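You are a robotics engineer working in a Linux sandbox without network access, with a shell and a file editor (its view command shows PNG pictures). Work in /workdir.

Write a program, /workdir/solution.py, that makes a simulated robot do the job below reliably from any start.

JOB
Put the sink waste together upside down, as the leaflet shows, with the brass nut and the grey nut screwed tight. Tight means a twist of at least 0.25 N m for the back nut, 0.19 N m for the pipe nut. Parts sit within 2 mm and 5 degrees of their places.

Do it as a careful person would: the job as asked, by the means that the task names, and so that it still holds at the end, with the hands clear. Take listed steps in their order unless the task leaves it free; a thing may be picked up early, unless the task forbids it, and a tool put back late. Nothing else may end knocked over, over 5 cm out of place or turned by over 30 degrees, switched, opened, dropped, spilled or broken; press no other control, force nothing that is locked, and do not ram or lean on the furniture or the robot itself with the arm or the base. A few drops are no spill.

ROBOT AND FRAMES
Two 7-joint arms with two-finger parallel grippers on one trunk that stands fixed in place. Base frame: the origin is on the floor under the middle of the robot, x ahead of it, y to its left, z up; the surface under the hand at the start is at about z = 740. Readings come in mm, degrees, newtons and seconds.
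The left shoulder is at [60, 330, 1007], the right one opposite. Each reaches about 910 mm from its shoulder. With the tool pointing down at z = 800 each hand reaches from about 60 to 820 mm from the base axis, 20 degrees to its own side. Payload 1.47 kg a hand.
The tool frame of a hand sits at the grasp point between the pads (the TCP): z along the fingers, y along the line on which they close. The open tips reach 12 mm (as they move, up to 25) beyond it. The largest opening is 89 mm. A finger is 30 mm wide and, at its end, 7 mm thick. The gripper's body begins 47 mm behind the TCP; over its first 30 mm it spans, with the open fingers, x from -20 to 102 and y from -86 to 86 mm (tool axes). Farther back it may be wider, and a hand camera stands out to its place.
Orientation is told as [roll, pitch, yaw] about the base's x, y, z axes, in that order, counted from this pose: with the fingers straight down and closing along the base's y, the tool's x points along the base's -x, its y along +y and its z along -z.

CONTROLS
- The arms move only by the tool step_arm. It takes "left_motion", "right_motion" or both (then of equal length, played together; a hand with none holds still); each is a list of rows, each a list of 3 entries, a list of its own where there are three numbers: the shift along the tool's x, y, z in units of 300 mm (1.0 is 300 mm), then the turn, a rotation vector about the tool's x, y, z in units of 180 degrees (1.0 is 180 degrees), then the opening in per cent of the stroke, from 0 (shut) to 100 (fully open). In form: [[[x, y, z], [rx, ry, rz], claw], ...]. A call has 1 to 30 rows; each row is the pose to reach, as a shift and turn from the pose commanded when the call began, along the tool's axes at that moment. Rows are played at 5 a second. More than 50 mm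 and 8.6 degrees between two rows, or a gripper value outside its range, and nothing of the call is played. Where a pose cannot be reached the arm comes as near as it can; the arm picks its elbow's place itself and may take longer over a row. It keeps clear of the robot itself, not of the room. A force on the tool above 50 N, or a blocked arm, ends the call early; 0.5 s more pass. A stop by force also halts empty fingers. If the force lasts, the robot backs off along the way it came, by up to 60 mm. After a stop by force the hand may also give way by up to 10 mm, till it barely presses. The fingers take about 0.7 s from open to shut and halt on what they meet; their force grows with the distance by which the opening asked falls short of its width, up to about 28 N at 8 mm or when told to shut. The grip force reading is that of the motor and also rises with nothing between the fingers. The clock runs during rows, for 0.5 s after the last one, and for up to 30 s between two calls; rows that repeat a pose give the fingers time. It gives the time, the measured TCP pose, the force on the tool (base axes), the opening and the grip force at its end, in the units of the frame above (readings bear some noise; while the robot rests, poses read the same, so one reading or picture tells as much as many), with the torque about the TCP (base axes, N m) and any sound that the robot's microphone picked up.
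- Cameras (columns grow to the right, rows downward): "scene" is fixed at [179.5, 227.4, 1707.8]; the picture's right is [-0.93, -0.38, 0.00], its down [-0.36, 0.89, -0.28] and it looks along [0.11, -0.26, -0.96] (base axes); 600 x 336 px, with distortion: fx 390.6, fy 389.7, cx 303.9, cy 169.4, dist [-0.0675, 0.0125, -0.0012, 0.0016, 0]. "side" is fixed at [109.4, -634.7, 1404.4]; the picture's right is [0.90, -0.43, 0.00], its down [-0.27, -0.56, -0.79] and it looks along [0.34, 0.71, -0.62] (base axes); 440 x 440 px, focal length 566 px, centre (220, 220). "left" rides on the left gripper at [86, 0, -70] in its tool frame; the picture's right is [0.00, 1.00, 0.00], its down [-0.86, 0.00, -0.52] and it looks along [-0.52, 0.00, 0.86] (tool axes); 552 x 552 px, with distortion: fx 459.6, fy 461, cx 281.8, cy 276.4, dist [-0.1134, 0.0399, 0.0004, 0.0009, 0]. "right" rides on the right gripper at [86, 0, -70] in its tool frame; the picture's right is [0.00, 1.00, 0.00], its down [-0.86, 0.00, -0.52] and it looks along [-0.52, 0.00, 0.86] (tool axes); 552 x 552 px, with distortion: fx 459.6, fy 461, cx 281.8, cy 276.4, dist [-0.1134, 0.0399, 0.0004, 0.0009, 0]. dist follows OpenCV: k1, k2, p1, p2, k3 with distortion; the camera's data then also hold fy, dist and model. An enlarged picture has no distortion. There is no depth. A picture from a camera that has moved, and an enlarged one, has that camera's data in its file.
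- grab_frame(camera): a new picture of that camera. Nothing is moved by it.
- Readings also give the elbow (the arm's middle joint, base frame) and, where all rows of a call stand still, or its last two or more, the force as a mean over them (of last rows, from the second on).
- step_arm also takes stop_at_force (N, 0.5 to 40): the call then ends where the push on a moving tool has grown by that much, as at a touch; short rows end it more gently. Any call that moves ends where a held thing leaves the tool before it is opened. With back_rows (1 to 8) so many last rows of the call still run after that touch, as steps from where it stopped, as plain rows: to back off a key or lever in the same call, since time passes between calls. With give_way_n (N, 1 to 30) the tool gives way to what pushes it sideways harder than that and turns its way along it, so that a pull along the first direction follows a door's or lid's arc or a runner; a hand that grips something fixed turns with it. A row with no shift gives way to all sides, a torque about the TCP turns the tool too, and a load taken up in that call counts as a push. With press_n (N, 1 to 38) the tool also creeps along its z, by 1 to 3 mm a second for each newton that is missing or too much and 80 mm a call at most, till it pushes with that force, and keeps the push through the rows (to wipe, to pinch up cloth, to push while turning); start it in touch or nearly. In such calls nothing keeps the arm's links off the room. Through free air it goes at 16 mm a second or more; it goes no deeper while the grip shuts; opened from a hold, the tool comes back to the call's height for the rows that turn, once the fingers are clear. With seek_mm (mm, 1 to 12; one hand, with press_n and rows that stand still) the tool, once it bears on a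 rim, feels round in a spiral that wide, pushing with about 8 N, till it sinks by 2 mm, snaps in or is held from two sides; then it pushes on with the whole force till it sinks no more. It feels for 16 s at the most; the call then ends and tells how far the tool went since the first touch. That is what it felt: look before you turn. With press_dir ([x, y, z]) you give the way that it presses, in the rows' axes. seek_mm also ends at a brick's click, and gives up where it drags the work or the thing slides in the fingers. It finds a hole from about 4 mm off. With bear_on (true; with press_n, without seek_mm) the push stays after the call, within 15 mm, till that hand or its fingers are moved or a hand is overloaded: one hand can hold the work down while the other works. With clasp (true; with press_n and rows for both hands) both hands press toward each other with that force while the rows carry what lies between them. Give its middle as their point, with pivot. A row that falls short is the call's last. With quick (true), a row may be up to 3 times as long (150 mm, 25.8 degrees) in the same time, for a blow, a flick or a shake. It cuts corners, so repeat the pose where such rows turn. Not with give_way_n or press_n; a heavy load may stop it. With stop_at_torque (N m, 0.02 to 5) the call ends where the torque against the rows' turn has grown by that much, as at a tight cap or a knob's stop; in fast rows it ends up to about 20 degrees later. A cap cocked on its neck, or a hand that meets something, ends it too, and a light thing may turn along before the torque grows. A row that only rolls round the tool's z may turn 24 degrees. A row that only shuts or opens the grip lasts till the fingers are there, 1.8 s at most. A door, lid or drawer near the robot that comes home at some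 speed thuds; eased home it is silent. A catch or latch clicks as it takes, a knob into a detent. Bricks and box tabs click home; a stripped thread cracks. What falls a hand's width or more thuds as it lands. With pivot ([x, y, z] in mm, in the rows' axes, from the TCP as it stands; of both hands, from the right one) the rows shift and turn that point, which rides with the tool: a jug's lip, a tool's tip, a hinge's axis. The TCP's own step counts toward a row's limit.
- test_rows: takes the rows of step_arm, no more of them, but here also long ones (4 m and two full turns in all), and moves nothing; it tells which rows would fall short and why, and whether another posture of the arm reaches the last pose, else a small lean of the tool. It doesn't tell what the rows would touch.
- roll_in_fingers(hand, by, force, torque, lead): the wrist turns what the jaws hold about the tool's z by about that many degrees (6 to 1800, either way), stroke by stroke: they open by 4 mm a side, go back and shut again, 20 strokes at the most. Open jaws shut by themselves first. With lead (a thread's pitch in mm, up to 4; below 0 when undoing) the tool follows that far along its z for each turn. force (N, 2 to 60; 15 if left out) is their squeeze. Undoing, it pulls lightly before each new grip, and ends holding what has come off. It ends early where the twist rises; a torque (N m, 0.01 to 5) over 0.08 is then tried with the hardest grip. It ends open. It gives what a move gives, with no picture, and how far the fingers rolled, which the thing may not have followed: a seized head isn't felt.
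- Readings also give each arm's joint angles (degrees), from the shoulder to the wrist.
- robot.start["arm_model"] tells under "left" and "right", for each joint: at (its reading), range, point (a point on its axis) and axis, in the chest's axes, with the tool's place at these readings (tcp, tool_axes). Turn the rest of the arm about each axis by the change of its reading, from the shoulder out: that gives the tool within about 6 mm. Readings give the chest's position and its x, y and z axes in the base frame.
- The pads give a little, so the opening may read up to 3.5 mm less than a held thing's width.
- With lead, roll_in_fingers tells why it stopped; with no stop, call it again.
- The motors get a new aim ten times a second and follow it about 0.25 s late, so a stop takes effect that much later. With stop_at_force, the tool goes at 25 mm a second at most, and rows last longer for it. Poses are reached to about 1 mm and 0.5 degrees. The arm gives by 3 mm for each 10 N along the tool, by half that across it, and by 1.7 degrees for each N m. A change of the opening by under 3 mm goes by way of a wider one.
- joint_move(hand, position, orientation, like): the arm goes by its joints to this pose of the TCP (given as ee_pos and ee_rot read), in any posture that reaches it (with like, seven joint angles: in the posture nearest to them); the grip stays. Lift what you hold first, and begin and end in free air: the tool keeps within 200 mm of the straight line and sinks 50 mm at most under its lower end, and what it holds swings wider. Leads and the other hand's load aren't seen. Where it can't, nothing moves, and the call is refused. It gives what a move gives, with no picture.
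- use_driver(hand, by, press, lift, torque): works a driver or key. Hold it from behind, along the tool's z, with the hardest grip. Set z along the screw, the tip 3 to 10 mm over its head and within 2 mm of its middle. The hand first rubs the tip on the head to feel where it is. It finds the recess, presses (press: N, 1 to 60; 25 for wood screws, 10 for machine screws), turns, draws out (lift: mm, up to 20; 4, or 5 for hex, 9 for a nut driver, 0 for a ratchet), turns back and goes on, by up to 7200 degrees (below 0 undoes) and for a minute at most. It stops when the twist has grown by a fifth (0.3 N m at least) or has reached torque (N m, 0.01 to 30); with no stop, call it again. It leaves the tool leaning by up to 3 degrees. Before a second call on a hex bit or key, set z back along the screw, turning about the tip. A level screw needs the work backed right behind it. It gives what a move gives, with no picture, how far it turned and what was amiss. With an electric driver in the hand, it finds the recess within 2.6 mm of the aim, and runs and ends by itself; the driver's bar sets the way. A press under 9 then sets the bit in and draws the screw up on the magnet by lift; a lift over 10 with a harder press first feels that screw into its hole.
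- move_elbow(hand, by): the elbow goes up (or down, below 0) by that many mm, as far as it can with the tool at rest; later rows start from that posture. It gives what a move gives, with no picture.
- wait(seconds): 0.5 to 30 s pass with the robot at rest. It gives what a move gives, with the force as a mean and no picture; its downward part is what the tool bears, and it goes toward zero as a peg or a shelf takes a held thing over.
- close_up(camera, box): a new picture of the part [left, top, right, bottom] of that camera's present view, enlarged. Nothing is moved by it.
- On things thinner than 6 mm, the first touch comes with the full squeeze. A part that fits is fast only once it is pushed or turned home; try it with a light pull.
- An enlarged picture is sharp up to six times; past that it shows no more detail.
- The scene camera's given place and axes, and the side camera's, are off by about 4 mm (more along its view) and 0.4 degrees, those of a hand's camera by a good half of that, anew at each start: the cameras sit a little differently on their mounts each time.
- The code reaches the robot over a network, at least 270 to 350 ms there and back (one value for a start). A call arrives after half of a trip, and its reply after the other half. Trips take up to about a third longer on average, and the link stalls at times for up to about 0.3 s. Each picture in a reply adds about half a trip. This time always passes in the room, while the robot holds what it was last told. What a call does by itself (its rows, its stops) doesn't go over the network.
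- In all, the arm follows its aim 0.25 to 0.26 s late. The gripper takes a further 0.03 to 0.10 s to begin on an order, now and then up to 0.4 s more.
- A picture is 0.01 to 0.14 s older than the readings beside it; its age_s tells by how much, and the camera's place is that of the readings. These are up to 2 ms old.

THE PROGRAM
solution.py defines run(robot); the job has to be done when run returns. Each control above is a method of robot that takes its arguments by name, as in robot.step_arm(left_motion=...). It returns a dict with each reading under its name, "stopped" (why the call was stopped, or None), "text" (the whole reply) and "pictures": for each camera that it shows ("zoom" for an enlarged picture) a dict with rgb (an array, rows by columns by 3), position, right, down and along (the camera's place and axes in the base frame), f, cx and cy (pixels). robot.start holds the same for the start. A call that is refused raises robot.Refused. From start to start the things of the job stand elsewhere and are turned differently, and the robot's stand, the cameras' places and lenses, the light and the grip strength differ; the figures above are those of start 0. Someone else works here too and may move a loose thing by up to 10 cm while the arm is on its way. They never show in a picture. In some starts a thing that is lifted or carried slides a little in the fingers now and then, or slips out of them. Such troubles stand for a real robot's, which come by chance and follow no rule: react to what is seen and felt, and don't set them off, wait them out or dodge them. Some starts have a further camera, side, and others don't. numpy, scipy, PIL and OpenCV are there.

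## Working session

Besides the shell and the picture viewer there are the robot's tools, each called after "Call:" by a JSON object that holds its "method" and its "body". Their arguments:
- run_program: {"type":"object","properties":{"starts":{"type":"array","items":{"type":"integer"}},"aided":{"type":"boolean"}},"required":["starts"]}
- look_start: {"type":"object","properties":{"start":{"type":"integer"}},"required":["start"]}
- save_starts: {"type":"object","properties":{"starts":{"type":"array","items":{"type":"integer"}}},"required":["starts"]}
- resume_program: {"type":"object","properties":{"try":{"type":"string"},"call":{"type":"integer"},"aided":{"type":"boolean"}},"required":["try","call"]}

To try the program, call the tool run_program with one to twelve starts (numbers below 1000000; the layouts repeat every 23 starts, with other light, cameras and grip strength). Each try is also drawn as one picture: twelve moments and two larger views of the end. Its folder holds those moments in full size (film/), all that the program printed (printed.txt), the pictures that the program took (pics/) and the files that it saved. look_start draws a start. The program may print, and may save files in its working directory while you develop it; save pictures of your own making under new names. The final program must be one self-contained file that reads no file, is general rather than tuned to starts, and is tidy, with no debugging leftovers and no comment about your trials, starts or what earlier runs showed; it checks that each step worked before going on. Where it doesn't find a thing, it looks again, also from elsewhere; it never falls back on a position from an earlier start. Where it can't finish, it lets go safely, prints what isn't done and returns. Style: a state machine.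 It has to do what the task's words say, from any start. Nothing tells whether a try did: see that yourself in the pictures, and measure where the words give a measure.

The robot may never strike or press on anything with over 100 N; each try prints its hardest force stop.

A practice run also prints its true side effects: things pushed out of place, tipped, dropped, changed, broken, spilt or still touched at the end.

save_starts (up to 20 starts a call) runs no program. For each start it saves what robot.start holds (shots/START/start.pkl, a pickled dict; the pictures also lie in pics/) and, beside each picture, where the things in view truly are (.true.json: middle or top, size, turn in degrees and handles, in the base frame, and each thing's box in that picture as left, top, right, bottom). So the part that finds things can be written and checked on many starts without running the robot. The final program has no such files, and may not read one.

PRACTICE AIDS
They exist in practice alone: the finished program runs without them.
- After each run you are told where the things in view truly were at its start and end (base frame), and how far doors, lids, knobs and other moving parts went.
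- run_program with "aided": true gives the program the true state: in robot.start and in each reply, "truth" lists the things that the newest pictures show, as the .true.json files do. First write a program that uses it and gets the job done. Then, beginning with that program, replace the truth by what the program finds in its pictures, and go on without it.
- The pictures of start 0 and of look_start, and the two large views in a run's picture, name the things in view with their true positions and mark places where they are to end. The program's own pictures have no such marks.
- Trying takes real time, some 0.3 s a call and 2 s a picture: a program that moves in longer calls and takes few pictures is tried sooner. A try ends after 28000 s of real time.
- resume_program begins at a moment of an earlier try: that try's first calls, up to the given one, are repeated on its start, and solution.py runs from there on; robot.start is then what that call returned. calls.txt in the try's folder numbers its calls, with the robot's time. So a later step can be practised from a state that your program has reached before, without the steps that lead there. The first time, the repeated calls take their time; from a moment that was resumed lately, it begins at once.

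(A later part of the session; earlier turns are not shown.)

```bash
cd /workdir && sed -n 215,400p runs/036_start150/printed.txt | cut -c1-230
```

```text
      r step_23 t437.9 [379.8, -10.1, 791.5] [0.0, 0.1, -29.9] F [-1.3, -1.2, 11.2] T [-0.03, 0.04, -0.04] g 61.8 28.3 q [44, 13, 0, 132, 0, 34, -105]   
      r step_29 t444.6 [379.8, -9.9, 789.9] [0.0, 0.1, 90.2] F [-0.6, -0.5, 8.2] T [-0.04, -0.1, 0.04] g 61.5 28.0 q [81, 17, -36, 131, 17, 35, 121]   torque=0.10
      r step_23 t450.4 [380.2, -9.5, 791.5] [-0.2, 0.0, -29.8] F [0.3, -0.7, 12.9] T [-0.12, 0.06, -0.01] g 61.0 28.0 q [43, 14, 1, 132, 0, 34, -104]   
      r step_29 t457.0 [379.9, -9.6, 789.3] [0.0, -0.1, 90.2] F [0.6, 1.0, 10.3] T [-0.01, -0.06, 0.05] g 61.0 28.2 q [83, 18, -38, 131, 19, 35, 120]   torque=0.10
      r step_23 t463.0 [380.0, -10.0, 789.1] [-0.1, 0.0, -29.9] F [0.0, -0.1, 10.1] T [0.01, -0.01, 0.02] g 62.0 27.6 q [47, 14, -2, 132, 1, 33, -105]   
      r step_29 t469.6 [380.0, -9.8, 786.8] [0.0, -0.1, 90.4] F [2.4, 1.3, 8.1] T [0.06, -0.05, 0.02] g 62.0 28.0 q [85, 18, -39, 131, 21, 35, 119]   torque=0.10
      r step_23 t475.4 [380.1, -9.7, 787.3] [0.0, 0.0, -30.0] F [0.9, 0.6, 11.6] T [0.01, -0.02, -0.06] g 61.5 27.6 q [47, 14, -2, 132, 1, 33, -105]   
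      r step_29 t482.0 [379.2, -10.6, 785.3] [0.0, 0.1, 90.0] F [-2.2, -0.3, 9.5] T [0.02, -0.1, 0.05] g 61.5 28.2 q [87, 20, -42, 131, 23, 35, 118]   torque=0.10
      r step_24 t488.4 [380.1, -9.4, 786.4] [-0.1, 0.1, -29.9] F [-0.5, 0.3, 13.6] T [-0.11, 0.06, -0.02] g 60.9 27.9 q [48, 14, -3, 132, 1, 33, -106]   
      r step_29 t495.0 [380.0, -9.8, 784.3] [0.0, -0.2, 90.1] F [1.9, 1.2, 9.7] T [-0.08, -0.06, 0.04] g 60.9 27.9 q [89, 20, -43, 131, 25, 35, 116]   torque=0.10
      r step_23 t501.2 [379.6, -9.8, 784.7] [0.2, -0.2, -29.7] F [-0.6, 0.6, 11.6] T [-0.03, 0.01, 0.04] g 62.1 27.8 q [49, 14, -4, 132, 2, 32, -106]   
      r step_29 t502.6 [378.9, -10.3, 783.6] [0.0, -0.2, -42.9] F [-1.1, -2.1, 2.5] T [0.08, -0.17, -0.04] g 62.1 27.6 q [51, 14, -6, 132, 2, 32, -93] STOP3 TORQUE  torque=0.10
      r step_9 t505.6 [380.4, -9.3, 784.1] [0.0, -0.1, -30.3] F [-0.9, -0.5, 10.8] T [0.01, 0.04, -0.17] g 61.5 27.9 q [48, 15, -3, 132, 1, 32, -105]   
      r step_29 t506.8 [380.5, -9.6, 783.8] [0.0, -0.1, -34.9] F [-1.1, -1.8, 3.5] T [0.01, 0.09, 0.01] g 61.2 27.2 q [48, 15, -3, 132, 1, 32, -101] STOP2 TORQUE  torque=0.10
      r step_9 t510.2 [380.5, -9.4, 784.6] [0.1, 0.0, -30.4] F [0.5, -0.5, 11.9] T [-0.02, -0.02, -0.06] g 61.4 27.9 q [48, 14, -2, 132, 1, 32, -105]   
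STATE tighten back nut t510.2 cpu124
      r step_5 t512.0 [380.3, -9.4, 783.3] [0.0, 0.0, -30.4] F [0.36, -1.57, 27.59] T [0.0, 0.01, -0.13] g 61.4 27.9 q [47, 15, -2, 132, 1, 32, -105]   
      r step_4 t513.6 [380.3, -9.3, 783.2] [0.0, 0.0, -30.3] F [-2.07, -3.58, 38.81] T [0.05, -0.02, 0.02] g 61.4 27.9 q [47, 15, -2, 132, 1, 32, -105]   
      r step_11 t515.3 [379.6, -8.9, 783.6] [0.0, -0.2, -35.8] F [-0.8, -2.2, 2.3] T [0.12, 0.0, 0.03] g 61.4 27.5 q [48, 15, -3, 132, 1, 32, -99] STOP3 TORQUE  torque=0.50
      r step_2 t516.5 [380.2, -9.0, 783.7] [0.0, -0.2, -35.8] F [-1.2, 1.0, 2.9] T [0.05, -0.1, -0.03] g 61.4 27.7 q [48, 15, -3, 132, 1, 32, -99]   
      r step_6 t518.5 [380.6, -9.4, 783.6] [0.0, 0.0, -35.9] F [-2.85, -1.65, 32.9] T [-0.02, 0.1, 0.0] g 61.4 27.7 q [48, 15, -3, 132, 1, 32, -100]   
      r step_4 t520.1 [380.6, -9.4, 783.5] [0.0, -0.1, -35.9] F [-2.99, -2.5, 38.06] T [0.51, -0.25, -0.08] g 61.4 27.6 q [48, 15, -3, 132, 1, 32, -100]   
      r step_6 t522.5 [380.6, -9.1, 783.7] [0.0, -0.2, -43.5] F [-0.7, -2.0, 4.3] T [0.1, -0.08, 0.0] g 61.4 28.0 q [49, 15, -3, 132, 1, 32, -92] STOP4 TORQUE  torque=0.31
      r step_2 t523.7 [380.1, -9.1, 783.7] [0.0, -0.2, -43.5] F [0.7, -0.4, 1.6] T [0.11, -0.17, -0.03] g 61.4 27.7 q [49, 15, -3, 132, 1, 32, -92]   
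      r step_4 t525.5 [380.0, -10.1, 785.8] [0.0, -0.1, -43.5] F [0.1, 0.7, -0.2] T [-0.02, 0.02, -0.02] g 78.0 0.0 q [48, 14, -3, 132, 1, 33, -92]   
STATE check back nut t525.5 cpu124
      r step_9 t528.6 [369.3, -2.7, 868.8] [0.0, -0.1, -29.9] F [0.04, 0.05, 0.15] T [-0.02, 0.02, 0.0] g 88.8 0.0 q [48, 3, -1, 129, 0, 46, -103]   
STATE check_nut back nut t528.6 cpu124
    SEE v61 back nut 0.69 [379.7  -8.1 768.6] tilt 0.0 err [-0.3  0.9  1.6] tilt 0
STATE approach collar seal t528.6 cpu124
      r step_10 t534.5 [329.1, 91.3, 868.8] [-0.1, 0.0, -15.1] F [0.2, -0.7, 0.9] T [0.02, 0.01, -0.01] g 56.6 0.0 q [52, 12, 4, 118, -1, 49, -106]   
      r step_4 t538.0 [329.4, 90.4, 804.6] [-0.1, 0.0, -15.1] F [1.2, 0.4, -0.7] T [-0.01, -0.02, 0.0] g 56.6 0.0 q [54, 19, 2, 121, -1, 39, -106]   _force=10.00
    SEE v62 collar seal 0.81 [330.3  90.1 755.3] tilt 0.1 err [0.3 0.1 0.3] tilt 0
STATE grasp collar seal t538.0 cpu127
      r step_4 t540.3 [330.5, 90.2, 790.6] [-0.1, 0.0, -14.6] F [-0.7, -1.8, -0.6] T [-0.01, 0.0, 0.02] g 56.6 0.0 q [54, 21, 3, 121, -1, 37, -106]   
      r step_5 t542.1 [330.2, 90.7, 779.4] [-0.1, 0.0, -15.1] F [0.5, -0.3, 0.3] T [0.02, -0.01, -0.01] g 56.6 0.0 q [54, 22, 3, 121, -2, 36, -106]   _force=6.00
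      r step_3 t543.9 [330.1, 91.2, 779.7] [0.2, 0.4, -15.1] F [-0.06, -0.08, -0.06] T [0.03, 0.04, -0.01] g 40.1 28.2 q [54, 22, 3, 121, -1, 35, -106]   
STATE align collar seal t543.9 cpu127
      r step_13 t547.7 [380.3, -7.3, 843.6] [0.0, 0.5, -30.1] F [0.2, 0.1, -0.3] T [0.04, -0.05, -0.03] g 39.9 27.7 q [45, 7, 0, 129, 0, 42, -105]   
    SEE v63 collar seal 0.74 [380.1  -6.5 823.6] tilt 0.5 err [ 0.1  0.5 -0.4] tilt 0
    SEE v63 sink waste 0.72 [380.4  -8.7 770.6] tilt 0.0 err [ 0.4  0.3 -0.4] tilt 0
STATE insert collar seal t547.7 cpu127
      r step_4 t550.1 [380.3, -8.7, 824.7] [-0.2, 0.0, -30.0] F [0.4, -0.6, 0.6] T [0.02, 0.02, 0.01] g 39.9 28.1 q [45, 9, 0, 130, 0, 39, -104]   
      r step_8 t552.5 [380.7, -9.0, 817.5] [-0.3, -0.1, -30.1] F [-1.5, -1.5, 9.9] T [-0.24, 0.09, 0.0] g 39.9 27.8 q [45, 10, 0, 131, 0, 38, -104]   _force=12.00
      r step_2 t553.8 [380.7, -9.1, 817.6] [-0.2, 0.0, -30.0] F [-0.2, 0.1, 0.5] T [-0.03, 0.03, -0.02] g 39.9 28.1 q [45, 10, 0, 131, 0, 38, -105]   
      r step_3 t555.4 [380.7, -9.1, 817.6] [-0.2, 0.0, -30.0] F [0.11, 0.03, 0.0] T [0.03, 0.0, 0.0] g 56.8 0.1 q [45, 10, 0, 131, 0, 38, -105]   
STATE check collar seal t555.4 cpu127
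      r step_9 t558.6 [369.7, -2.0, 886.2] [-0.1, 0.0, -30.1] F [-0.2, 0.17, 0.36] T [-0.01, -0.04, 0.0] g 88.5 0.1 q [45, 2, 0, 128, 0, 49, -103]   
    SEE v64 collar seal 0.80 [380.3  -8.5 794.6] tilt 0.2 err [0.3 0.5 0.6] tilt 0
STATE approach tail pipe t558.6 cpu128
      r step_4 t568.7 [370.4, -1.9, 920.0] [-0.1, 0.0, -30.1] F [-0.38, -0.33, 0.53] T [0.04, 0.01, 0.0] g 88.5 0.1 q [45, 0, 0, 125, 0, 55, -103]   
      r joint0 t571.4 [350.3, -187.0, 924.0] [0.0, -14.9, -134.8] F [-0.4, -1.6, -0.7] T [-0.03, -0.01, 0.03] g 88.5 0.1 q [30, -13, -1, 136, -4, 71, -14]   
      r step_5 t573.6 [350.3, -187.1, 890.4] [-0.1, -14.9, -134.9] F [-1.5, -0.4, -0.3] T [0.0, -0.01, 0.0] g 48.3 0.0 q [30, -10, -1, 140, -4, 65, -13]   
    SEE v65 tail pipe 0.82 [ 346.6 -191.4  795.4] tilt 0.3 err [0.6 0.6 0.4] tilt 0
STATE grasp tail pipe t573.6 cpu136
      r step_4 t576.0 [350.1, -187.6, 876.5] [-0.1, -14.8, -134.9] F [0.5, -0.1, 0.3] T [-0.01, -0.03, 0.01] g 48.3 0.0 q [30, -9, -1, 141, -4, 62, -13]   
      r step_11 t578.9 [350.3, -187.2, 833.1] [0.4, -15.4, -135.0] F [-1.2, -0.3, -0.3] T [0.0, 0.0, 0.02] g 48.3 0.0 q [30, -3, -1, 143, -5, 55, -12]   _force=6.00
      r step_3 t580.5 [350.4, -187.2, 833.4] [0.4, -15.4, -135.0] F [0.16, -0.07, -0.05] T [-0.05, -0.01, 0.01] g 31.7 27.5 q [30, -3, -1, 143, -5, 55, -12]   
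STATE align tail pipe t580.5 cpu136
      r step_9 t583.6 [362.4, -117.0, 863.1] [0.4, -15.1, -116.0] F [0.0, 0.1, -1.0] T [-0.02, 0.02, -0.01] g 31.7 28.3 q [34, 0, 4, 133, -7, 60, -20]   
EXP DROP tail pipe row 8 of 16 height 30
      r step_2 t585.0 [363.0, -116.6, 863.2] [0.4, -15.1, -116.1] F [-0.24, -0.19, -0.1] T [-0.02, -0.01, 0.01] g 47.6 0.0 q [34, 0, 4, 133, -7, 60, -20]   
      r step_2 t586.6 [363.0, -116.6, 863.2] [0.4, -15.1, -116.1] F [0.25, -0.02, 0.39] T [-0.01, 0.04, 0.01] g 31.6 27.8 q [34, 0, 4, 133, -7, 60, -20]   
Setback: dropped on purpose
STATE recover tail pipe t586.6 cpu137
STATE find_stack tail pipe t586.6 cpu137
      r step_13 t590.2 [378.7, -40.8, 900.1] [-0.2, 31.1, -90.0] F [0.1, -1.0, 0.1] T [-0.04, 0.05, 0.0] g 31.6 27.9 q [39, -10, -5, 146, 46, 34, -92]   
    SEE v67 back nut 0.00 None None 
    SEE v67 back nut 0.00 None None 
    SEE v67 back nut 0.00 None None 
    SEE v67 back nut 0.00 None None 
    SEE v67 back nut 0.00 None None 
    SEE v67 back nut 0.00 None None 
    SEE v67 back nut 0.00 None None 
    SEE v67 back nut 0.00 None None 
    SEE v67 back nut 0.00 None None 
    SEE v67 back nut 0.00 None None 
    SEE v67 back nut 0.00 None None 
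    SEE v67 back nut 0.00 None None 
    SEE v67 back nut 0.00 None None 
    SEE v67 back nut 0.00 None None 
    SEE v68 back nut 0.53 [390.4  43.1 769. ] tilt 0.0 err [-0.6  0.1  2. ] tilt 0
    SEE v68 back nut 0.55 [390.6  43.6 767.5] tilt 0.0 err [-0.4  0.6  0.5] tilt 0
    SEE v68 back nut 0.00 None None 
    SEE v68 back nut 0.00 None None 
    SEE v68 back nut 0.30 [392.3  48.6 760.6] tilt 0.0 err [ 1.3  5.6 -6.4] tilt 0
    SEE v68 back nut 0.32 [392.1  48.6 767.5] tilt 0.0 err [1.1 5.6 0.5] tilt 0
    SEE v68 back nut 0.00 None None 
    SEE v68 back nut 0.00 None None 
    SEE v68 back nut 0.00 None None 
    SEE v68 back nut 0.00 None None 
    SEE v68 back nut 0.32 [387.3  37.9 768.6] tilt 0.0 err [-3.7 -5.1  1.6] tilt 0
    SEE v68 back nut 0.33 [387.5  38.3 767.5] tilt 0.0 err [-3.5 -4.7  0.5] tilt 0
    SEE v68 back nut 0.13 [391.9  37.2 767.3] tilt 0.0 err [ 0.9 -5.8  0.3] tilt 0
    SEE v68 back nut 0.00 None None 
    SEE v69 back nut 0.00 None None 
    SEE v69 back nut 0.00 None None 
    SEE v69 back nut 0.00 None None 
    SEE v69 back nut 0.00 None None 
    SEE v69 back nut 0.00 None None 
    SEE v69 back nut 0.00 None None 
    SEE v69 back nut 0.00 None None 
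    SEE v69 back nut 0.00 None None 
    SEE v69 back nut 0.00 None None 
    SEE v69 back nut 0.00 None None 
    SEE v69 back nut 0.00 None None 
    SEE v69 back nut 0.00 None None 
    SEE v69 back nut 0.00 None None 
    SEE v69 back nut 0.00 None None 
    SEE v70 back nut 0.00 None None 
    SEE v70 back nut 0.00 None None 
    SEE v70 back nut 0.17 [386.5  37.3 765.2] tilt 0.0 err [-4.5 -5.7 -1.8] tilt 0
    SEE v70 back nut 0.19 [386.   37.  767.5] tilt 0.0 err [-5.  -6.   0.5] tilt 0
    SEE v70 back nut 0.00 None None 
    SEE v70 back nut 0.00 None None 
    SEE v70 back nut 0.00 None None 
    SEE v70 back nut 0.00 None None 
    SEE v70 back nut 0.00 None None 
    SEE v70 back nut 0.00 None None 
    SEE v70 back nut 0.00 None None 
    SEE v70 back nut 0.00 None None 
    SEE v70 back nut 0.00 None None 
    SEE v70 back nut 0.00 None None 
      r step_15 t599.8 [333.3, 122.7, 900.0] [0.1, 31.2, -60.1] F [0.3, 0.7, 0.6] T [-0.03, 0.03, 0.0] g 31.6 28.0 q [46, 10, 3, 121, 42, 45, -99]   
    SEE v72 back nut 0.00 None None 
    SEE v72 back nut 0.00 None None 
    SEE v72 back nut 0.00 None None 
    SEE v72 back nut 0.00 None None 
    SEE v72 back nut 0.00 None None 
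    SEE v72 back nut 0.00 None None 
    SEE v72 back nut 0.00 None None 
    SEE v72 back nut 0.00 None None 
    SEE v72 back nut 0.00 None None 
    SEE v72 back nut 0.00 None None 
    SEE v72 back nut 0.00 None None 
    SEE v72 back nut 0.00 None None 
    SEE v72 back nut 0.00 None None 
    SEE v72 back nut 0.00 None None 
    SEE v73 back nut 0.80 [388.9  61.3 766.9] tilt 0.0 err [-0.1 -0.7 -0.1] tilt 0
STATE align tail pipe t599.8 cpu141
      r step_12 t605.1 [395.9, 55.2, 906.0] [0.2, -15.4, -45.0] F [0.3, 0.1, -0.9] T [0.02, -0.02, -0.03] g 31.3 28.1 q [57, 13, -3, 111, -16, 59, -71]   
    SEE v74 tail pipe 0.26 [393.9  56.6 871.6] tilt 4.3 err [ 5.9 -6.4 30.6] tilt 21
    SEE v74 tail pipe 0.40 [389.7  61.5 852.3] tilt 28.8 err [ 1.7 -1.5 11.3] tilt 21
    SEE v74 tail pipe 0.13 [399.   49.3 868.6] tilt 0.2 err [ 11.  -13.7  27.6] tilt 21
    SEE v74 collar seal 0.00 None None 
    SEE v74 collar seal 0.00 None None 
    SEE v74 collar seal 0.00 None None 
    SEE v74 collar seal 0.00 None None 
    SEE v74 collar seal 0.00 None None 
    SEE v74 collar seal 0.00 None None 
    SEE v74 collar seal 0.00 None None 
    SEE v74 collar seal 0.00 None None 
    SEE v74 collar seal 0.00 None None 
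    SEE v74 collar seal 0.00 None None 
    SEE v74 collar seal 0.00 None None 
    SEE v74 collar seal 0.00 None None 
    SEE v74 collar seal 0.00 None None 
    SEE v74 collar seal 0.00 None None 
Setback: the stack is not where it was
STATE recover tail pipe t605.1 cpu146
STATE find_stack tail pipe t605.1 cpu146
      r step_12 t613.2 [411.7, 9.2, 920.0] [0.1, 31.0, -60.3] F [0.4, 0.6, 0.0] T [-0.03, 0.02, 0.01] g 31.3 28.5 q [37, 6, -5, 121, 38, 57, -110]   
    SEE v76 back nut 0.75 [391.7  60.2 764.9] tilt 0.0 err [ 0.7  1.2 -2.1] tilt 0
STATE align tail pipe t613.2 cpu146
      r step_25 t621.0 [408.8, 56.6, 919.6] [0.3, -44.3, 165.1] F [-0.1, 0.9, -0.5] T [0.0, -0.03, 0.02] g 31.3 27.9 q [44, 36, -16, 79, 38, 100, 38]   
    SEE v77 tail pipe 0.49 [390.4  61.7 864.4] tilt 3.6 err [ 2.4 -0.3  6.4] tilt 8
    SEE v77 tail pipe 0.77 [388.8  62.  857.5] tilt 7.4 err [ 0.8  0.  -0.5] tilt 8
    SEE v77 tail pipe 0.40 [387.7  62.5 864.6] tilt 0.1 err [-0.3  0.5  6.6] tilt 8
    SEE v77 collar seal 0.00 None None 
    SEE v77 collar seal 0.00 None None 
    SEE v77 collar seal 0.00 None None 
    SEE v77 collar seal 0.00 None None 
    SEE v77 collar seal 0.00 None None 
    SEE v77 collar seal 0.00 None None 
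    SEE v77 collar seal 0.00 None None 
    SEE v77 collar seal 0.00 None None 
    SEE v77 collar seal 0.00 None None 
    SEE v77 collar seal 0.00 None None 
    SEE v77 collar seal 0.00 None None 
    SEE v77 collar seal 0.00 None None 
    SEE v77 collar seal 0.00 None None 
    SEE v77 collar seal 0.00 None None 
Setback: the stack is not where it was
STATE recover tail pipe t621.0 cpu151
STATE set_down tail pipe t621.0 cpu151
      r step_17 t630.8 [356.9, -111.2, 889.9] [0.7, -37.1, -120.0] F [0.8, 0.0, -0.3] T [0.0, -0.01, 0.02] g 31.3 27.5 q [54, 15, -12, 112, -8, 88, -15]   
```

View /workdir/runs/036_start150/film.png

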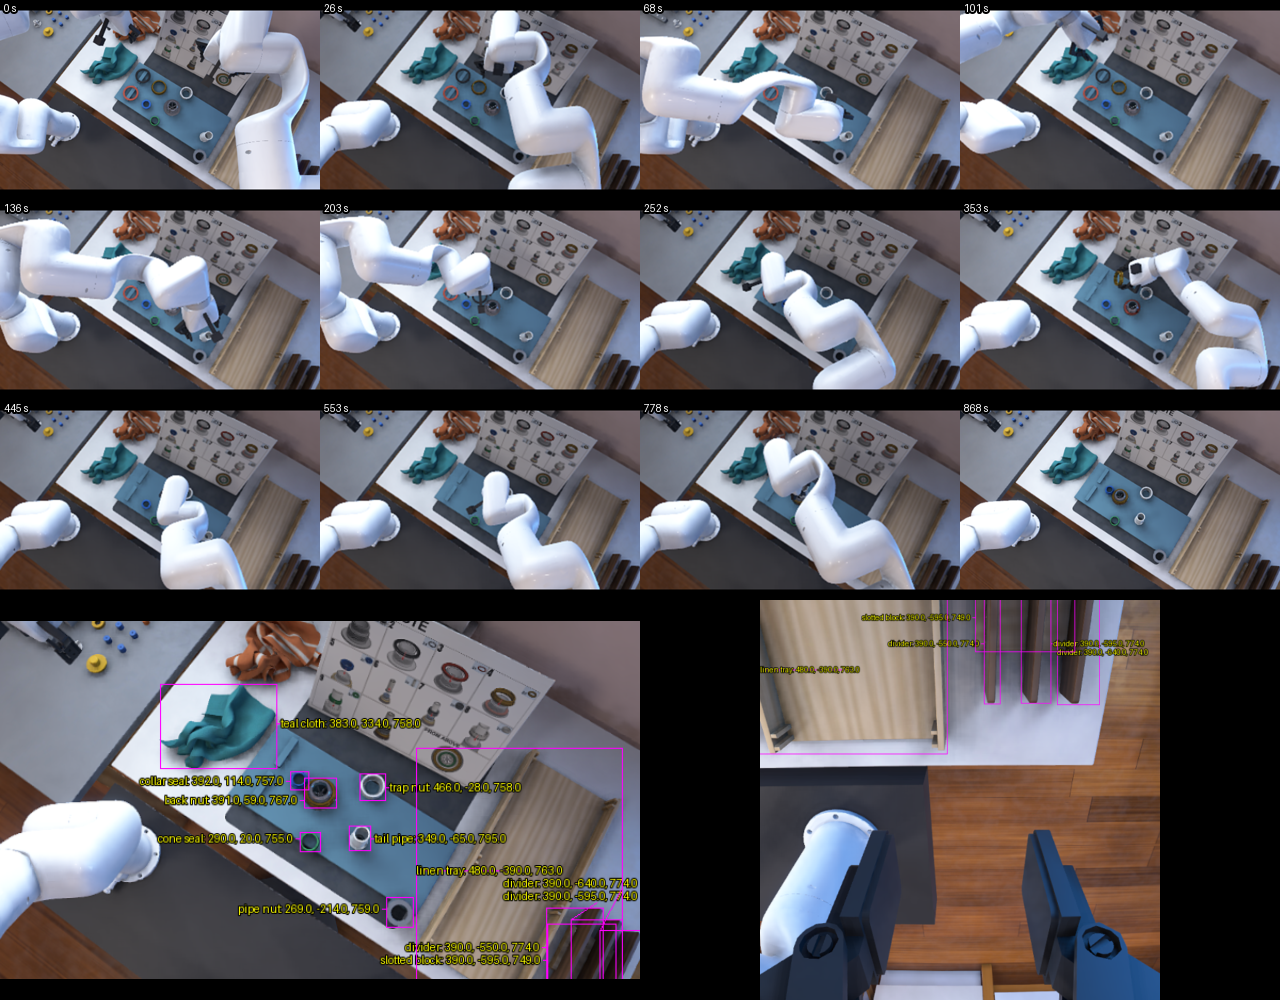

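```bash
cd /workdir && grep -n -i "EXP\|Setback" runs/036_start141/printed.txt | head -40; awk '/STATE approach cone/{on=1} on' runs/036_start141/printed.txt | grep -v "0.00 None" | head -120 | cut -c1-230
```

```text
1:EXP drops ['tail pipe', 'fibre washer', 'rubber washer', 'collar seal'] flips ['cone seal', 'trap nut', 'pipe nut', 'back nut']
77:EXP DROP rubber washer row 14 of 15 height 64
80:Setback: dropped on purpose
142:EXP DROP fibre washer row 9 of 14 height 40
145:Setback: dropped on purpose
179:EXP FLIP back nut right [616.   -9.5 772.4] [ 8.4 -3.4 -4.2] [ 44.7  45.5   0.  101.1 -94.6  56.3 142.7]
296:EXP DROP collar seal row 11 of 15 height 63
299:Setback: dropped on purpose
367:EXP DROP tail pipe row 10 of 17 height 30
370:Setback: dropped on purpose
379:Setback: the tail pipe is not to be seen in the fingers
388:Setback: the tail pipe is not to be seen in the fingers
559:Setback: the right hand was stopped on its way
608:Setback: there is no way to take the cone seal
619:Setback: there is no way to take the cone seal
630:Setback: there is no way to take the cone seal
640:Setback: there is no way to take the cone seal
651:Setback: there is no way to take the cone seal
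661:Setback: there is no way to take the cone seal
671:Setback: there is no way to take the cone seal
681:Setback: there is no way to take the cone seal
691:Setback: there is no way to take the cone seal
702:Setback: there is no way to take the cone seal
STATE approach cone seal t1132.7 cpu216
      r step_3 t1136.6 [607.9, -127.4, 967.4] [-0.1, -0.1, 150.1] F [-0.29, -0.01, 0.28] T [0.01, 0.0, 0.0] g 88.9 0.2 q [17, 22, 3, 87, -1, 70, 50]   
      r joint0 t1141.5 [695.3, -300.6, 970.9] [-6.5, 1.6, -28.5] F [0.5, -0.3, 0.0] T [-0.01, -0.01, 0.0] g 88.9 0.1 q [3, 40, 1, 57, -5, 86, -146]   
      r step_5 t1143.7 [694.0, -300.9, 920.6] [-6.5, 1.6, -28.6] F [0.1, -0.1, 0.1] T [0.01, 0.01, 0.0] g 58.1 0.1 q [3, 40, 1, 66, -5, 78, -145]   
      r step_5 t1149.1 [695.6, -300.7, 812.4] [-6.5, 1.6, -28.6] F [-0.2, -0.2, 0.1] T [-0.02, 0.0, 0.01] g 58.1 0.0 q [2, 46, 2, 74, -7, 64, -143]   _force=10.00
    SEE v97 cone seal 0.90 [ 695.  -301.5  752.4] tilt 13.0 err [-0.   0.5  0.4] tilt 13
STATE grasp cone seal t1149.1 cpu218
      r step_4 t1151.5 [695.5, -300.4, 797.6] [-6.5, 1.3, -28.3] F [0.6, 0.3, 0.2] T [-0.01, 0.0, -0.03] g 58.1 0.0 q [2, 46, 2, 75, -7, 62, -143]   
      r step_8 t1153.9 [695.3, -298.9, 771.7] [-6.5, 1.3, -28.3] F [-0.3, -0.2, -0.3] T [-0.02, 0.01, 0.02] g 58.1 0.0 q [2, 49, 2, 76, -7, 59, -143]   _force=6.00
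      r step_3 t1156.0 [695.4, -298.9, 772.2] [-6.5, 1.3, -28.3] F [-0.07, -0.09, 0.11] T [-0.01, 0.0, 0.01] g 41.1 27.9 q [2, 49, 2, 76, -7, 59, -143]   
STATE align cone seal t1156.0 cpu218
      r step_21 t1159.5 [649.7, -219.3, 810.8] [-4.9, -4.2, -27.8] F [-0.5, 1.6, 0.6] T [-0.07, 0.03, 0.01] g 0.1 21.6 q [11, 35, 1, 94, -9, 50, -133] STOP11 the held thing left the tool  
Setback: the right hand was stopped on its way
STATE recover cone seal t1159.5 cpu218
      r step_3 t1161.3 [649.6, -221.2, 809.9] [-5.0, -4.2, -28.0] F [-0.02, 0.13, -0.16] T [0.0, 0.01, 0.0] g 57.2 0.2 q [11, 35, 1, 94, -9, 50, -133]   
STATE find_stack cone seal t1161.3 cpu218
      r step_16 t1166.0 [595.6, -150.7, 972.1] [-0.4, 30.9, -60.3] F [0.04, 0.13, 0.15] T [-0.01, -0.02, 0.02] g 88.5 0.1 q [1, 27, 7, 82, 24, 83, -117]   
      r step_3 t1167.5 [593.0, -148.6, 972.9] [-0.4, 30.9, -60.3] F [-0.13, 0.07, -0.18] T [0.01, 0.0, 0.03] g 88.5 0.0 q [1, 27, 8, 82, 25, 83, -116]   
    SEE v99 back nut 0.65 [ 578.6 -109.   772.8] tilt 0.0 err [-1.4  1.   5.8] tilt 0
    SEE v99 back nut 0.55 [ 578.2 -108.6  767.5] tilt 0.0 err [-1.8  1.4  0.5] tilt 0
STATE check cone seal t1167.5 cpu220
      r step_7 t1172.1 [550.2, -91.8, 945.4] [-0.1, 0.1, -30.1] F [1.4, 0.5, -0.3] T [0.01, -0.01, 0.02] g 88.5 0.0 q [16, 15, 11, 101, -3, 63, -121]   
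STATE find_part cone seal t1172.1 cpu220
      r step_10 t1176.1 [649.6, -264.3, 965.8] [-0.3, 31.0, -90.3] F [-0.1, 0.3, 0.0] T [0.0, 0.03, -0.02] g 88.5 0.1 q [-4, 25, 0, 87, 32, 73, -105]   
    SEE v102 cone seal 0.90 [ 676.3 -278.4  756.2] tilt 0.7 err [0.3 0.6 1.2] tilt 0
    SEE v103 cone seal 0.49 [ 676.6 -279.   748.5] tilt 171.3 err [ 0.6  0.  -6.5] tilt 0
STATE approach cone seal t1176.1 cpu227
      r step_10 t1189.0 [674.3, -278.3, 811.4] [-0.4, 0.0, -90.2] F [0.32, 0.06, -0.02] T [-0.02, 0.02, -0.03] g 57.9 0.1 q [11, 38, -8, 89, 6, 53, -89]   
      r step_2 t1190.2 [674.8, -278.3, 806.3] [-0.4, 0.1, -90.2] F [0.0, -0.1, 0.0] T [-0.01, -0.07, 0.01] g 57.9 0.1 q [11, 39, -8, 89, 6, 52, -89]   _force=10.00
    SEE v104 cone seal 0.89 [ 676.1 -278.3  755.8] tilt 0.3 err [0.1 0.7 0.8] tilt 0
STATE grasp cone seal t1190.2 cpu229
      r step_4 t1192.5 [675.8, -278.1, 791.4] [0.1, -0.2, -90.1] F [0.2, -0.1, -0.2] T [0.0, 0.0, -0.03] g 57.9 0.0 q [11, 40, -8, 89, 6, 50, -88]   
      r step_6 t1194.5 [675.2, -279.1, 775.6] [0.1, -0.2, -90.1] F [-0.4, -0.3, -0.2] T [0.01, -0.02, -0.03] g 57.9 0.0 q [10, 41, -7, 90, 6, 48, -89]   _force=6.00
      r step_3 t1196.2 [675.2, -279.1, 775.5] [0.1, -0.2, -89.7] F [-0.14, -0.24, -0.14] T [0.0, -0.03, -0.01] g 41.1 27.6 q [10, 41, -7, 90, 6, 48, -89]   
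STATE align cone seal t1196.2 cpu229
      r step_23 t1202.1 [575.8, -109.2, 934.5] [-0.1, -0.3, -44.9] F [-0.1, -0.5, -0.5] T [0.01, -0.02, 0.01] g 40.8 27.9 q [20, 19, 3, 98, -1, 63, -110]   
    SEE v105 cone seal 0.83 [ 575.6 -108.9  915. ] tilt 0.7 err [-0.4  0.1  1. ] tilt 1
    SEE v105 tail pipe 0.72 [ 578.8 -109.6  844.2] tilt 0.0 err [-0.2  0.4  1.2] tilt 0
STATE insert cone seal t1202.1 cpu230
      r step_4 t1204.5 [579.5, -109.7, 922.3] [0.2, 0.4, -44.9] F [-0.5, 0.4, 0.3] T [0.02, -0.02, -0.01] g 40.8 28.4 q [19, 20, 3, 98, 0, 61, -111]   
      r step_28 t1211.0 [579.6, -110.6, 857.0] [0.8, 0.0, -44.9] F [0.0, 0.0, 0.2] T [0.02, 0.0, 0.01] g 40.8 27.8 q [19, 24, 3, 104, -1, 51, -111]   _force=7.00
      r step_3 t1212.6 [579.5, -110.6, 857.0] [0.8, 0.0, -44.9] F [0.28, -0.12, -0.19] T [-0.01, -0.01, -0.02] g 58.1 0.0 q [19, 24, 3, 104, -1, 51, -111]   
STATE check cone seal t1212.6 cpu230
      r step_10 t1216.0 [548.3, -92.7, 945.8] [-0.3, 0.2, -30.1] F [-0.2, -0.1, 0.23] T [-0.01, -0.01, -0.01] g 88.6 0.0 q [19, 15, 7, 101, -2, 63, -122]   
      r step_3 t1217.5 [550.8, -93.7, 947.3] [-0.3, 0.2, -30.1] F [-0.02, -0.19, -0.12] T [0.02, -0.01, 0.02] g 88.6 0.0 q [19, 15, 7, 100, -2, 64, -122]   
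    SEE v106 cone seal 0.81 [ 579.  -109.1  834.2] tilt 5.5 err [-1.  -0.1  1.2] tilt 6
STATE approach cone seal t1217.5 cpu231
STATE make_room cone seal t1217.5 cpu232
Setback: there is no way to take the cone seal
STATE recover cone seal t1217.5 cpu232
STATE find_stack cone seal t1217.5 cpu232
      r step_10 t1222.6 [567.2, -142.5, 974.6] [-0.2, 30.9, -90.2] F [-0.1, -0.6, 0.0] T [0.02, 0.0, 0.02] g 88.6 0.0 q [6, 9, 2, 109, 34, 61, -97]   
    SEE v108 back nut 0.74 [ 579.6 -110.1  772.1] tilt 0.0 err [-0.4 -0.1  5.1] tilt 0
    SEE v108 back nut 0.68 [ 579.7 -109.6  767.5] tilt 0.0 err [-0.3  0.4  0.5] tilt 0
STATE check cone seal t1222.6 cpu233
      r step_10 t1227.2 [552.8, -93.6, 946.2] [-0.2, 0.3, -30.1] F [0.2, -0.2, 0.1] T [-0.01, -0.01, -0.04] g 88.6 0.0 q [21, 15, 4, 100, -1, 64, -123]   
    SEE v109 cone seal 0.83 [ 579.2 -109.4  834.2] tilt 5.7 err [-0.8 -0.4  1.2] tilt 6
STATE approach cone seal t1227.2 cpu233
STATE make_room cone seal t1227.2 cpu234
Setback: there is no way to take the cone seal
STATE recover cone seal t1227.2 cpu234
STATE find_stack cone seal t1227.2 cpu234
      r step_10 t1232.3 [576.0, -127.9, 974.3] [-0.2, 30.8, -90.4] F [0.6, 0.7, -0.5] T [0.01, -0.01, -0.02] g 88.6 0.1 q [10, 11, 0, 106, 35, 60, -96]   
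    SEE v111 back nut 0.72 [ 579.3 -109.8  771. ] tilt 0.0 err [-0.7  0.2  4. ] tilt 0
    SEE v111 back nut 0.72 [ 579.5 -109.5  767.5] tilt 0.0 err [-0.5  0.5  0.5] tilt 0
STATE check cone seal t1232.3 cpu235
      r step_10 t1236.9 [552.2, -92.8, 946.8] [-0.2, 0.2, -30.1] F [0.4, -0.3, 0.5] T [-0.01, -0.01, 0.0] g 88.6 0.0 q [20, 15, 6, 100, -1, 64, -123]   
    SEE v112 cone seal 0.84 [ 579.2 -109.3  834. ] tilt 5.6 err [-0.8 -0.3  1. ] tilt 6
STATE approach cone seal t1236.9 cpu236
STATE make_room cone seal t1236.9 cpu237
Setback: there is no way to take the cone seal
STATE recover cone seal t1236.9 cpu237
STATE find_stack cone seal t1236.9 cpu237
      r step_10 t1241.8 [623.9, -168.9, 973.2] [-0.3, 31.2, -90.3] F [-0.5, -0.3, 0.5] T [0.04, -0.01, 0.01] g 88.6 0.1 q [4, 19, 0, 95, 34, 66, -99]   
    SEE v114 back nut 0.76 [ 579.8 -109.8  769.2] tilt 0.0 err [-0.2  0.2  2.2] tilt 0
STATE check cone seal t1241.8 cpu238
      r step_10 t1246.3 [551.7, -93.8, 947.2] [0.0, 0.2, -30.2] F [0.4, -0.2, -0.3] T [0.0, 0.01, -0.01] g 88.6 0.0 q [18, 15, 7, 100, -2, 63, -122]   
    SEE v115 cone seal 0.83 [ 579.5 -109.5  834.1] tilt 5.7 err [-0.5 -0.5  1.1] tilt 6
STATE approach cone seal t1246.3 cpu238
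STATE make_room cone seal t1246.3 cpu239
Setback: there is no way to take the cone seal
STATE recover cone seal t1246.3 cpu239
STATE find_stack cone seal t1246.3 cpu239
      r step_10 t1251.4 [590.0, -196.8, 973.4] [0.0, 30.9, -90.2] F [-0.7, -0.5, -0.2] T [0.0, 0.02, 0.01] g 88.6 0.0 q [5, 12, -3, 104, 34, 65, -102]   
    SEE v117 back nut 0.71 [ 579.6 -109.9  767.3] tilt 0.0 err [-0.4  0.1  0.3] tilt 0
STATE check cone seal t1251.4 cpu240
      r joint0 t1256.6 [612.9, -109.6, 956.8] [-0.1, 0.0, -180.0] F [-0.3, -0.8, 0.2] T [-0.01, 0.03, -0.01] g 88.6 0.0 q [21, 25, 0, 85, 0, 69, 21]   
      r step_3 t1258.0 [612.6, -110.8, 945.5] [-0.2, 0.0, -179.9] F [-0.5, -0.1, -0.6] T [0.0, 0.03, 0.01] g 88.6 0.0 q [21, 25, 0, 87, 0, 67, 21]   
    SEE v118 cone seal 0.77 [ 579.9 -109.2  834.1] tilt 5.8 err [-0.1 -0.2  1.1] tilt 6
STATE approach cone seal t1258.0 cpu241
STATE make_room cone seal t1258.0 cpu242
Setback: there is no way to take the cone seal
STATE recover cone seal t1258.0 cpu242
STATE find_stack cone seal t1258.0 cpu242
      r step_7 t1262.5 [540.3, -61.5, 973.3] [-0.1, 30.8, 149.9] F [0.3, -0.7, -0.5] T [-0.01, -0.01, 0.0] g 88.6 0.0 q [42, 7, -4, 112, -35, 53, 88]   
    SEE v120 back nut 0.68 [ 579.9 -109.5  768.8] tilt 0.0 err [-0.1  0.5  1.8] tilt 0
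STATE check cone seal t1262.5 cpu243
      r step_10 t1267.1 [580.1, -141.9, 945.8] [-0.2, -0.1, 89.8] F [-0.5, 0.3, 0.6] T [-0.01, -0.01, -0.03] g 88.6 0.1 q [28, 16, -9, 99, 3, 63, 107]   
    SEE v121 cone seal 0.83 [ 579.7 -109.8  834.3] tilt 6.2 err [-0.3 -0.8  1.3] tilt 6
STATE approach cone seal t1267.1 cpu244
STATE make_room cone seal t1267.1 cpu245
Setback: there is no way to take the cone seal
STATE recover cone seal t1267.1 cpu245
STATE find_stack cone seal t1267.1 cpu245
      r step_5 t1271.2 [574.8, -50.5, 973.3] [0.2, 31.0, 90.3] F [-0.3, -0.6, 0.1] T [0.06, 0.01, -0.02] g 88.6 0.0 q [44, 41, -11, 58, -17, 98, 125]   
    SEE v123 back nut 0.72 [ 579.7 -109.7  769. ] tilt 0.0 err [-0.3  0.3  2. ] tilt 0
STATE check cone seal t1271.2 cpu245
      r step_10 t1275.7 [608.1, -125.5, 946.7] [-0.2, 0.1, 150.0] F [0.6, 1.0, 0.3] T [0.03, 0.02, 0.0] g 88.6 0.1 q [19, 23, 0, 90, 0, 66, 50]   
    SEE v124 cone seal 0.80 [ 579.9 -109.4  833.7] tilt 6.1 err [-0.1 -0.4  0.7] tilt 6
STATE approach cone seal t1275.7 cpu246
STATE make_room cone seal t1275.7 cpu248
Setback: there is no way to take the cone seal
STATE recover cone seal t1275.7 cpu248
STATE find_stack cone seal t1275.7 cpu248
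      r step_5 t1280.2 [597.3, -110.7, 974.0] [0.0, 30.9, 150.1] F [-0.3, 0.3, 0.5] T [0.01, 0.0, -0.01] g 88.6 0.0 q [33, 10, -3, 109, -35, 48, 80]   
    SEE v126 back nut 0.68 [ 579.8 -109.8  768.1] tilt 0.0 err [-0.2  0.2  1.1] tilt 0
STATE check cone seal t1280.2 cpu248
      r step_10 t1284.8 [579.6, -142.7, 946.2] [0.0, 0.0, 90.1] F [1.3, 0.7, -0.6] T [-0.01, -0.01, 0.03] g 88.6 0.0 q [25, 16, -6, 99, 2, 64, 108]   
    SEE v127 cone seal 0.83 [ 579.6 -109.6  833.8] tilt 6.3 err [-0.4 -0.6  0.8] tilt 6
STATE approach cone seal t1284.8 cpu249
```

```bash
cd /workdir && ls dev; grep -n -A3 -B3 "1212\.\|1216\.\|1217\." runs/036_start141/calls.txt | cut -c1-200 | head -40; head -5 runs/036_start141/calls.txt | cut -c1-300
```

```text
arm0.py
brief.sh
build.sh
col.pkl
col.py
collect.py
dbg.py
dump.py
e1.py
e2.py
e3.py
e4.py
e5.py
e6.py
e7.py
e8.py
ed.py
exp.py
exp_drop.py
explib.py
grid.py
k1.py
k2.py
k3.py
lay.py
lint.py
list.py
mock.py
mock0.log
model0.py
mont.py
mont2.py
mounts.pkl
nuts.py
ov.py
p1.py
p2.py
p3.py
p4.py
p5.py
prof.py
push.py
q1.py
rect.py
short.sh
show.py
slide.py
solution_collect.py
stiff.py
stiff2.py
t0.py
t1.py
t10.py
t2.py
t3.py
t3r.py
t4.py
t5.py
t6.py
t7.py
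t8.py
t9.py
vis0.py
vl.py
vlib.py
447-447 1202.4 s close_up
448-448 1204.5 s step_arm
449-449 1211.0 s step_arm
450:450 1212.6 s step_arm
451:451 1216.0 s step_arm
452:452 1217.5 s step_arm
453:453 1217.8 s close_up
454-454 1222.6 s step_arm
455-455 1222.9 s grab_frame
456-456 1223.8 s close_up
1 3.3 s joint_move
2 5.7 s joint_move
3 6.0 s grab_frame
4 7.2 s close_up
5 10.0 s step_arm
```

```bash
cd /workdir && grep -l "STATE shake_down" runs/*/printed.txt | while read f; do echo $f; grep -B1 -A16 "STATE shake_down" $f | grep "SEE.*cone" | cut -c1-120; done; echo; for f in runs/03[3-6]*/printed.txt; do echo -n "$f "; awk '/STATE insert cone/{on=1} on&&/SEE.*cone/{print; exit}' $f; echo; done | grep -v "^$" | cut -c1-150
```

```text
runs/027_start75/printed.txt
    SEE v84 cone seal 0.93 [425.   64.  820.6] tilt 0.1 err [-1.  -1.   0.6] tilt 0
    SEE v86 cone seal 0.92 [425.9  64.3 821.1] tilt 0.8 err [-0.1 -1.7  1.1] tilt 0
runs/027_start78/printed.txt
    SEE v74 cone seal 0.88 [420.3   4.1 821. ] tilt 0.5 err [ 0.3 -0.9  1. ] tilt 0
    SEE v76 cone seal 0.91 [420.6   3.4 821.4] tilt 0.5 err [ 0.6 -0.6  1.4] tilt 0
runs/027_start80/printed.txt
    SEE v95 cone seal 0.92 [525.5  80.6 822.2] tilt 0.2 err [1.5 0.6 2.2] tilt 0
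    SEE v97 cone seal 0.92 [525.6  80.6 822.2] tilt 0.7 err [ 0.6 -0.4  2.2] tilt 0
runs/027_start81/printed.txt
    SEE v86 cone seal 0.90 [419.9  13.5 820.4] tilt 0.4 err [-0.1 -0.5  0.4] tilt 0
    SEE v88 cone seal 0.95 [419.6  13.  820.4] tilt 0.4 err [-0.4 -1.   0.4] tilt 0
runs/027_start83/printed.txt
    SEE v95 cone seal 0.91 [458.   55.7 821.8] tilt 0.7 err [2.  0.7 1.8] tilt 0
    SEE v97 cone seal 0.92 [457.1  55.1 821.6] tilt 0.4 err [1.1 0.1 1.6] tilt 0
runs/027_start89/printed.txt
    SEE v86 cone seal 0.89 [545.7 -78.5 821.1] tilt 0.4 err [0.7 0.5 1.1] tilt 0
    SEE v88 cone seal 0.90 [545.6 -78.1 821.4] tilt 0.7 err [0.6 0.9 1.4] tilt 0
runs/027_start91/printed.txt
    SEE v66 cone seal 0.90 [447.7  48.8 821.3] tilt 0.3 err [-0.3 -0.2  1.3] tilt 0
    SEE v68 cone seal 0.83 [449.5  49.5 820.9] tilt 0.8 err [ 0.5 -0.5  0.9] tilt 0
runs/033_start101/printed.txt
    SEE v66 cone seal 0.82 [378.7  -9.3 823.2] tilt 3.5 err [-0.3 -1.3  3.2] tilt 0
    SEE v68 cone seal 0.91 [379.   -9.2 821.7] tilt 0.6 err [-0.  -1.2  1.7] tilt 0
runs/033_start104/printed.txt
    SEE v62 cone seal 0.86 [379.1  -8.  833.5] tilt 2.3 err [-0.9  0.   1.5] tilt 4
    SEE v64 cone seal 0.91 [379.7  -7.9 821.9] tilt 0.2 err [0.7 0.1 1.9] tilt 0
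runs/034_start112/printed.txt
    SEE v84 cone seal 0.75 [529.2 -57.7 821.9] tilt 5.8 
    SEE v86 cone seal 0.92 [529.9 -58.6 820.8] tilt 0.3 
runs/035_start137/printed.txt
    SEE v97 cone seal 0.70 [434.7  41.4 830.4] tilt 7.5 err [-0.3 -0.6  0.4] tilt 4
    SEE v99 cone seal 0.83 [436.7  41.  822.7] tilt 2.3 err [ 1.7 -1.   2.7] tilt 0
    SEE v101 cone seal 0.85 [436.5  41.2 821.2] tilt 0.8 err [ 1.5 -0.8  1.2] tilt 0
runs/036_start142/printed.txt
    SEE v105 cone seal 0.67 [374.5  -5.5 828.8] tilt 4.4 err [-0.5  0.5 -0.2] tilt 4
    SEE v107 cone seal 0.89 [375.7  -6.9 821.7] tilt 0.4 err [-0.3  0.1  1.7] tilt 0

runs/033_start100/printed.txt     SEE v68 cone seal 0.88 [529.  -61.3 821. ] tilt 0.4 err [-0.   0.7  1. ] tilt 0
runs/033_start101/printed.txt     SEE v66 cone seal 0.82 [378.7  -9.3 823.2] tilt 3.5 err [-0.3 -1.3  3.2] tilt 0
runs/033_start102/printed.txt     SEE v67 cone seal 0.87 [428.7  -6.  821.3] tilt 0.2 err [0.7 0.  1.3] tilt 0
runs/033_start103/printed.txt     SEE v74 cone seal 0.87 [433.7  42.3 821.4] tilt 0.7 err [0.7 0.3 1.4] tilt 0
runs/033_start104/printed.txt     SEE v62 cone seal 0.86 [379.1  -8.  833.5] tilt 2.3 err [-0.9  0.   1.5] tilt 4
runs/033_start105/printed.txt     SEE v63 cone seal 0.91 [382.6  -6.4 821.6] tilt 0.9 err [ 0.6 -0.4  1.6] tilt 0
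runs/033_start106/printed.txt     SEE v65 cone seal 0.84 [428.5  36.9 821.1] tilt 0.8 err [ 0.5 -0.1  1.1] tilt 0
runs/033_start107/printed.txt     SEE v68 cone seal 0.82 [382.3  -4.8 835.3] tilt 5.3 err [0.3 0.2 0.3] tilt 6
runs/033_start96/printed.txt 
runs/033_start97/printed.txt     SEE v66 cone seal 0.75 [384.6 -12.  844.9] tilt 4.5 err [-0.4 -0.  -0.1] tilt 5
runs/033_start98/printed.txt     SEE v70 cone seal 0.90 [381.5  38.9 820.5] tilt 0.4 err [ 0.5 -0.1  0.5] tilt 0
runs/033_start99/printed.txt     SEE v93 cone seal 0.88 [433.5  37.7 821.9] tilt 1.7 err [0.5 0.7 1.9] tilt 0
runs/034_start108/printed.txt     SEE v67 cone seal 0.95 [425.8 -10.9 821.9] tilt 0.3 
runs/034_start109/printed.txt     SEE v71 cone seal 0.91 [378.9  72.7 821.2] tilt 0.4 
runs/034_start110/printed.txt     SEE v71 cone seal 0.87 [529.4 -57.5 820.7] tilt 1.0 
runs/034_start111/printed.txt     SEE v65 cone seal 0.85 [435.2  93.8 821.4] tilt 0.4 
runs/034_start112/printed.txt     SEE v84 cone seal 0.75 [529.2 -57.7 821.9] tilt 5.8 
runs/034_start113/printed.txt 
runs/034_start114/printed.txt     SEE v94 cone seal 0.90 [436.6  42.4 821.7] tilt 0.9 
runs/034_start115/printed.txt     SEE v75 cone seal 0.86 [382.9  -9.5 821.6] tilt 0.1 
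runs/034_start116/printed.txt     SEE v63 cone seal 0.86 [527.4 -67.9 820.9] tilt 0.5 
runs/034_start117/printed.txt     SEE v62 cone seal 0.86 [383.8  -7.7 822.1] tilt 0.1 
runs/034_start118/printed.txt     SEE v90 cone seal 0.89 [ 581.3 -104.6  821.3] tilt 0.4 
runs/034_start119/printed.txt     SEE v83 cone seal 0.90 [381.1  -8.2 820.7] tilt 0.6 
runs/035_start120/printed.txt 
runs/035_start121/printed.txt 
runs/035_start122/printed.txt 
runs/035_start123/printed.txt 
runs/035_start124/printed.txt 
runs/035_start125/printed.txt 
runs/035_start126/printed.txt 
runs/035_start127/printed.txt     SEE v96 cone seal 0.84 [376.2  -4.7 821.8] tilt 0.3 err [-0.8  0.3  1.8] tilt 0
runs/035_start128/printed.txt 
runs/035_start129/printed.txt 
runs/035_start130/printed.txt     SEE v118 cone seal 0.86 [383.3  -4.9 821.5] tilt 0.5 err [0.3 0.1 1.5] tilt 0
runs/035_start137/printed.txt     SEE v97 cone seal 0.70 [434.7  41.4 830.4] tilt 7.5 err [-0.3 -0.6  0.4] tilt 4
runs/036_start140/printed.txt     SEE v164 cone seal 0.92 [388.1 -11.5 821.2] tilt 0.2 err [-0.9 -0.5  1.2] tilt 0
runs/036_start141/printed.txt     SEE v106 cone seal 0.81 [ 579.  -109.1  834.2] tilt 5.5 err [-1.  -0.1  1.2] tilt 6
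runs/036_start142/printed.txt     SEE v105 cone seal 0.67 [374.5  -5.5 828.8] tilt 4.4 err [-0.5  0.5 -0.2] tilt 4
runs/036_start143/printed.txt     SEE v103 cone seal 0.91 [370.    3.3 822.3] tilt 0.6 err [-0.   0.3  2.3] tilt 0
runs/036_start144/printed.txt     SEE v110 cone seal 0.81 [374.4  27.7 924.5] tilt 4.5 err [1.4 0.7 0.5] tilt 4
runs/036_start145/printed.txt     SEE v108 cone seal 0.68 [429.8  42.4 839.1] tilt 5.7 err [ 1.8 -2.6  3.1] tilt 5
runs/036_start146/printed.txt     SEE v100 cone seal 0.85 [526.8 -39.3 919.4] tilt 1.4 err [-0.2  0.7 -0.6] tilt 2
runs/036_start147/printed.txt     SEE v118 cone seal 0.91 [384.7 -10.6 820.6] tilt 0.5 err [-0.3  0.4  0.6] tilt 0
runs/036_start148/printed.txt     SEE v106 cone seal 0.92 [430.4  -5.4 821.1] tilt 0.5 err [0.4 0.6 1.1] tilt 0
runs/036_start149/printed.txt 
runs/036_start150/printed.txt 
runs/036_start151/printed.txt     SEE v107 cone seal 0.87 [387.   -5.2 821.6] tilt 0.3 err [-0.  -0.2  1.6] tilt 0
```

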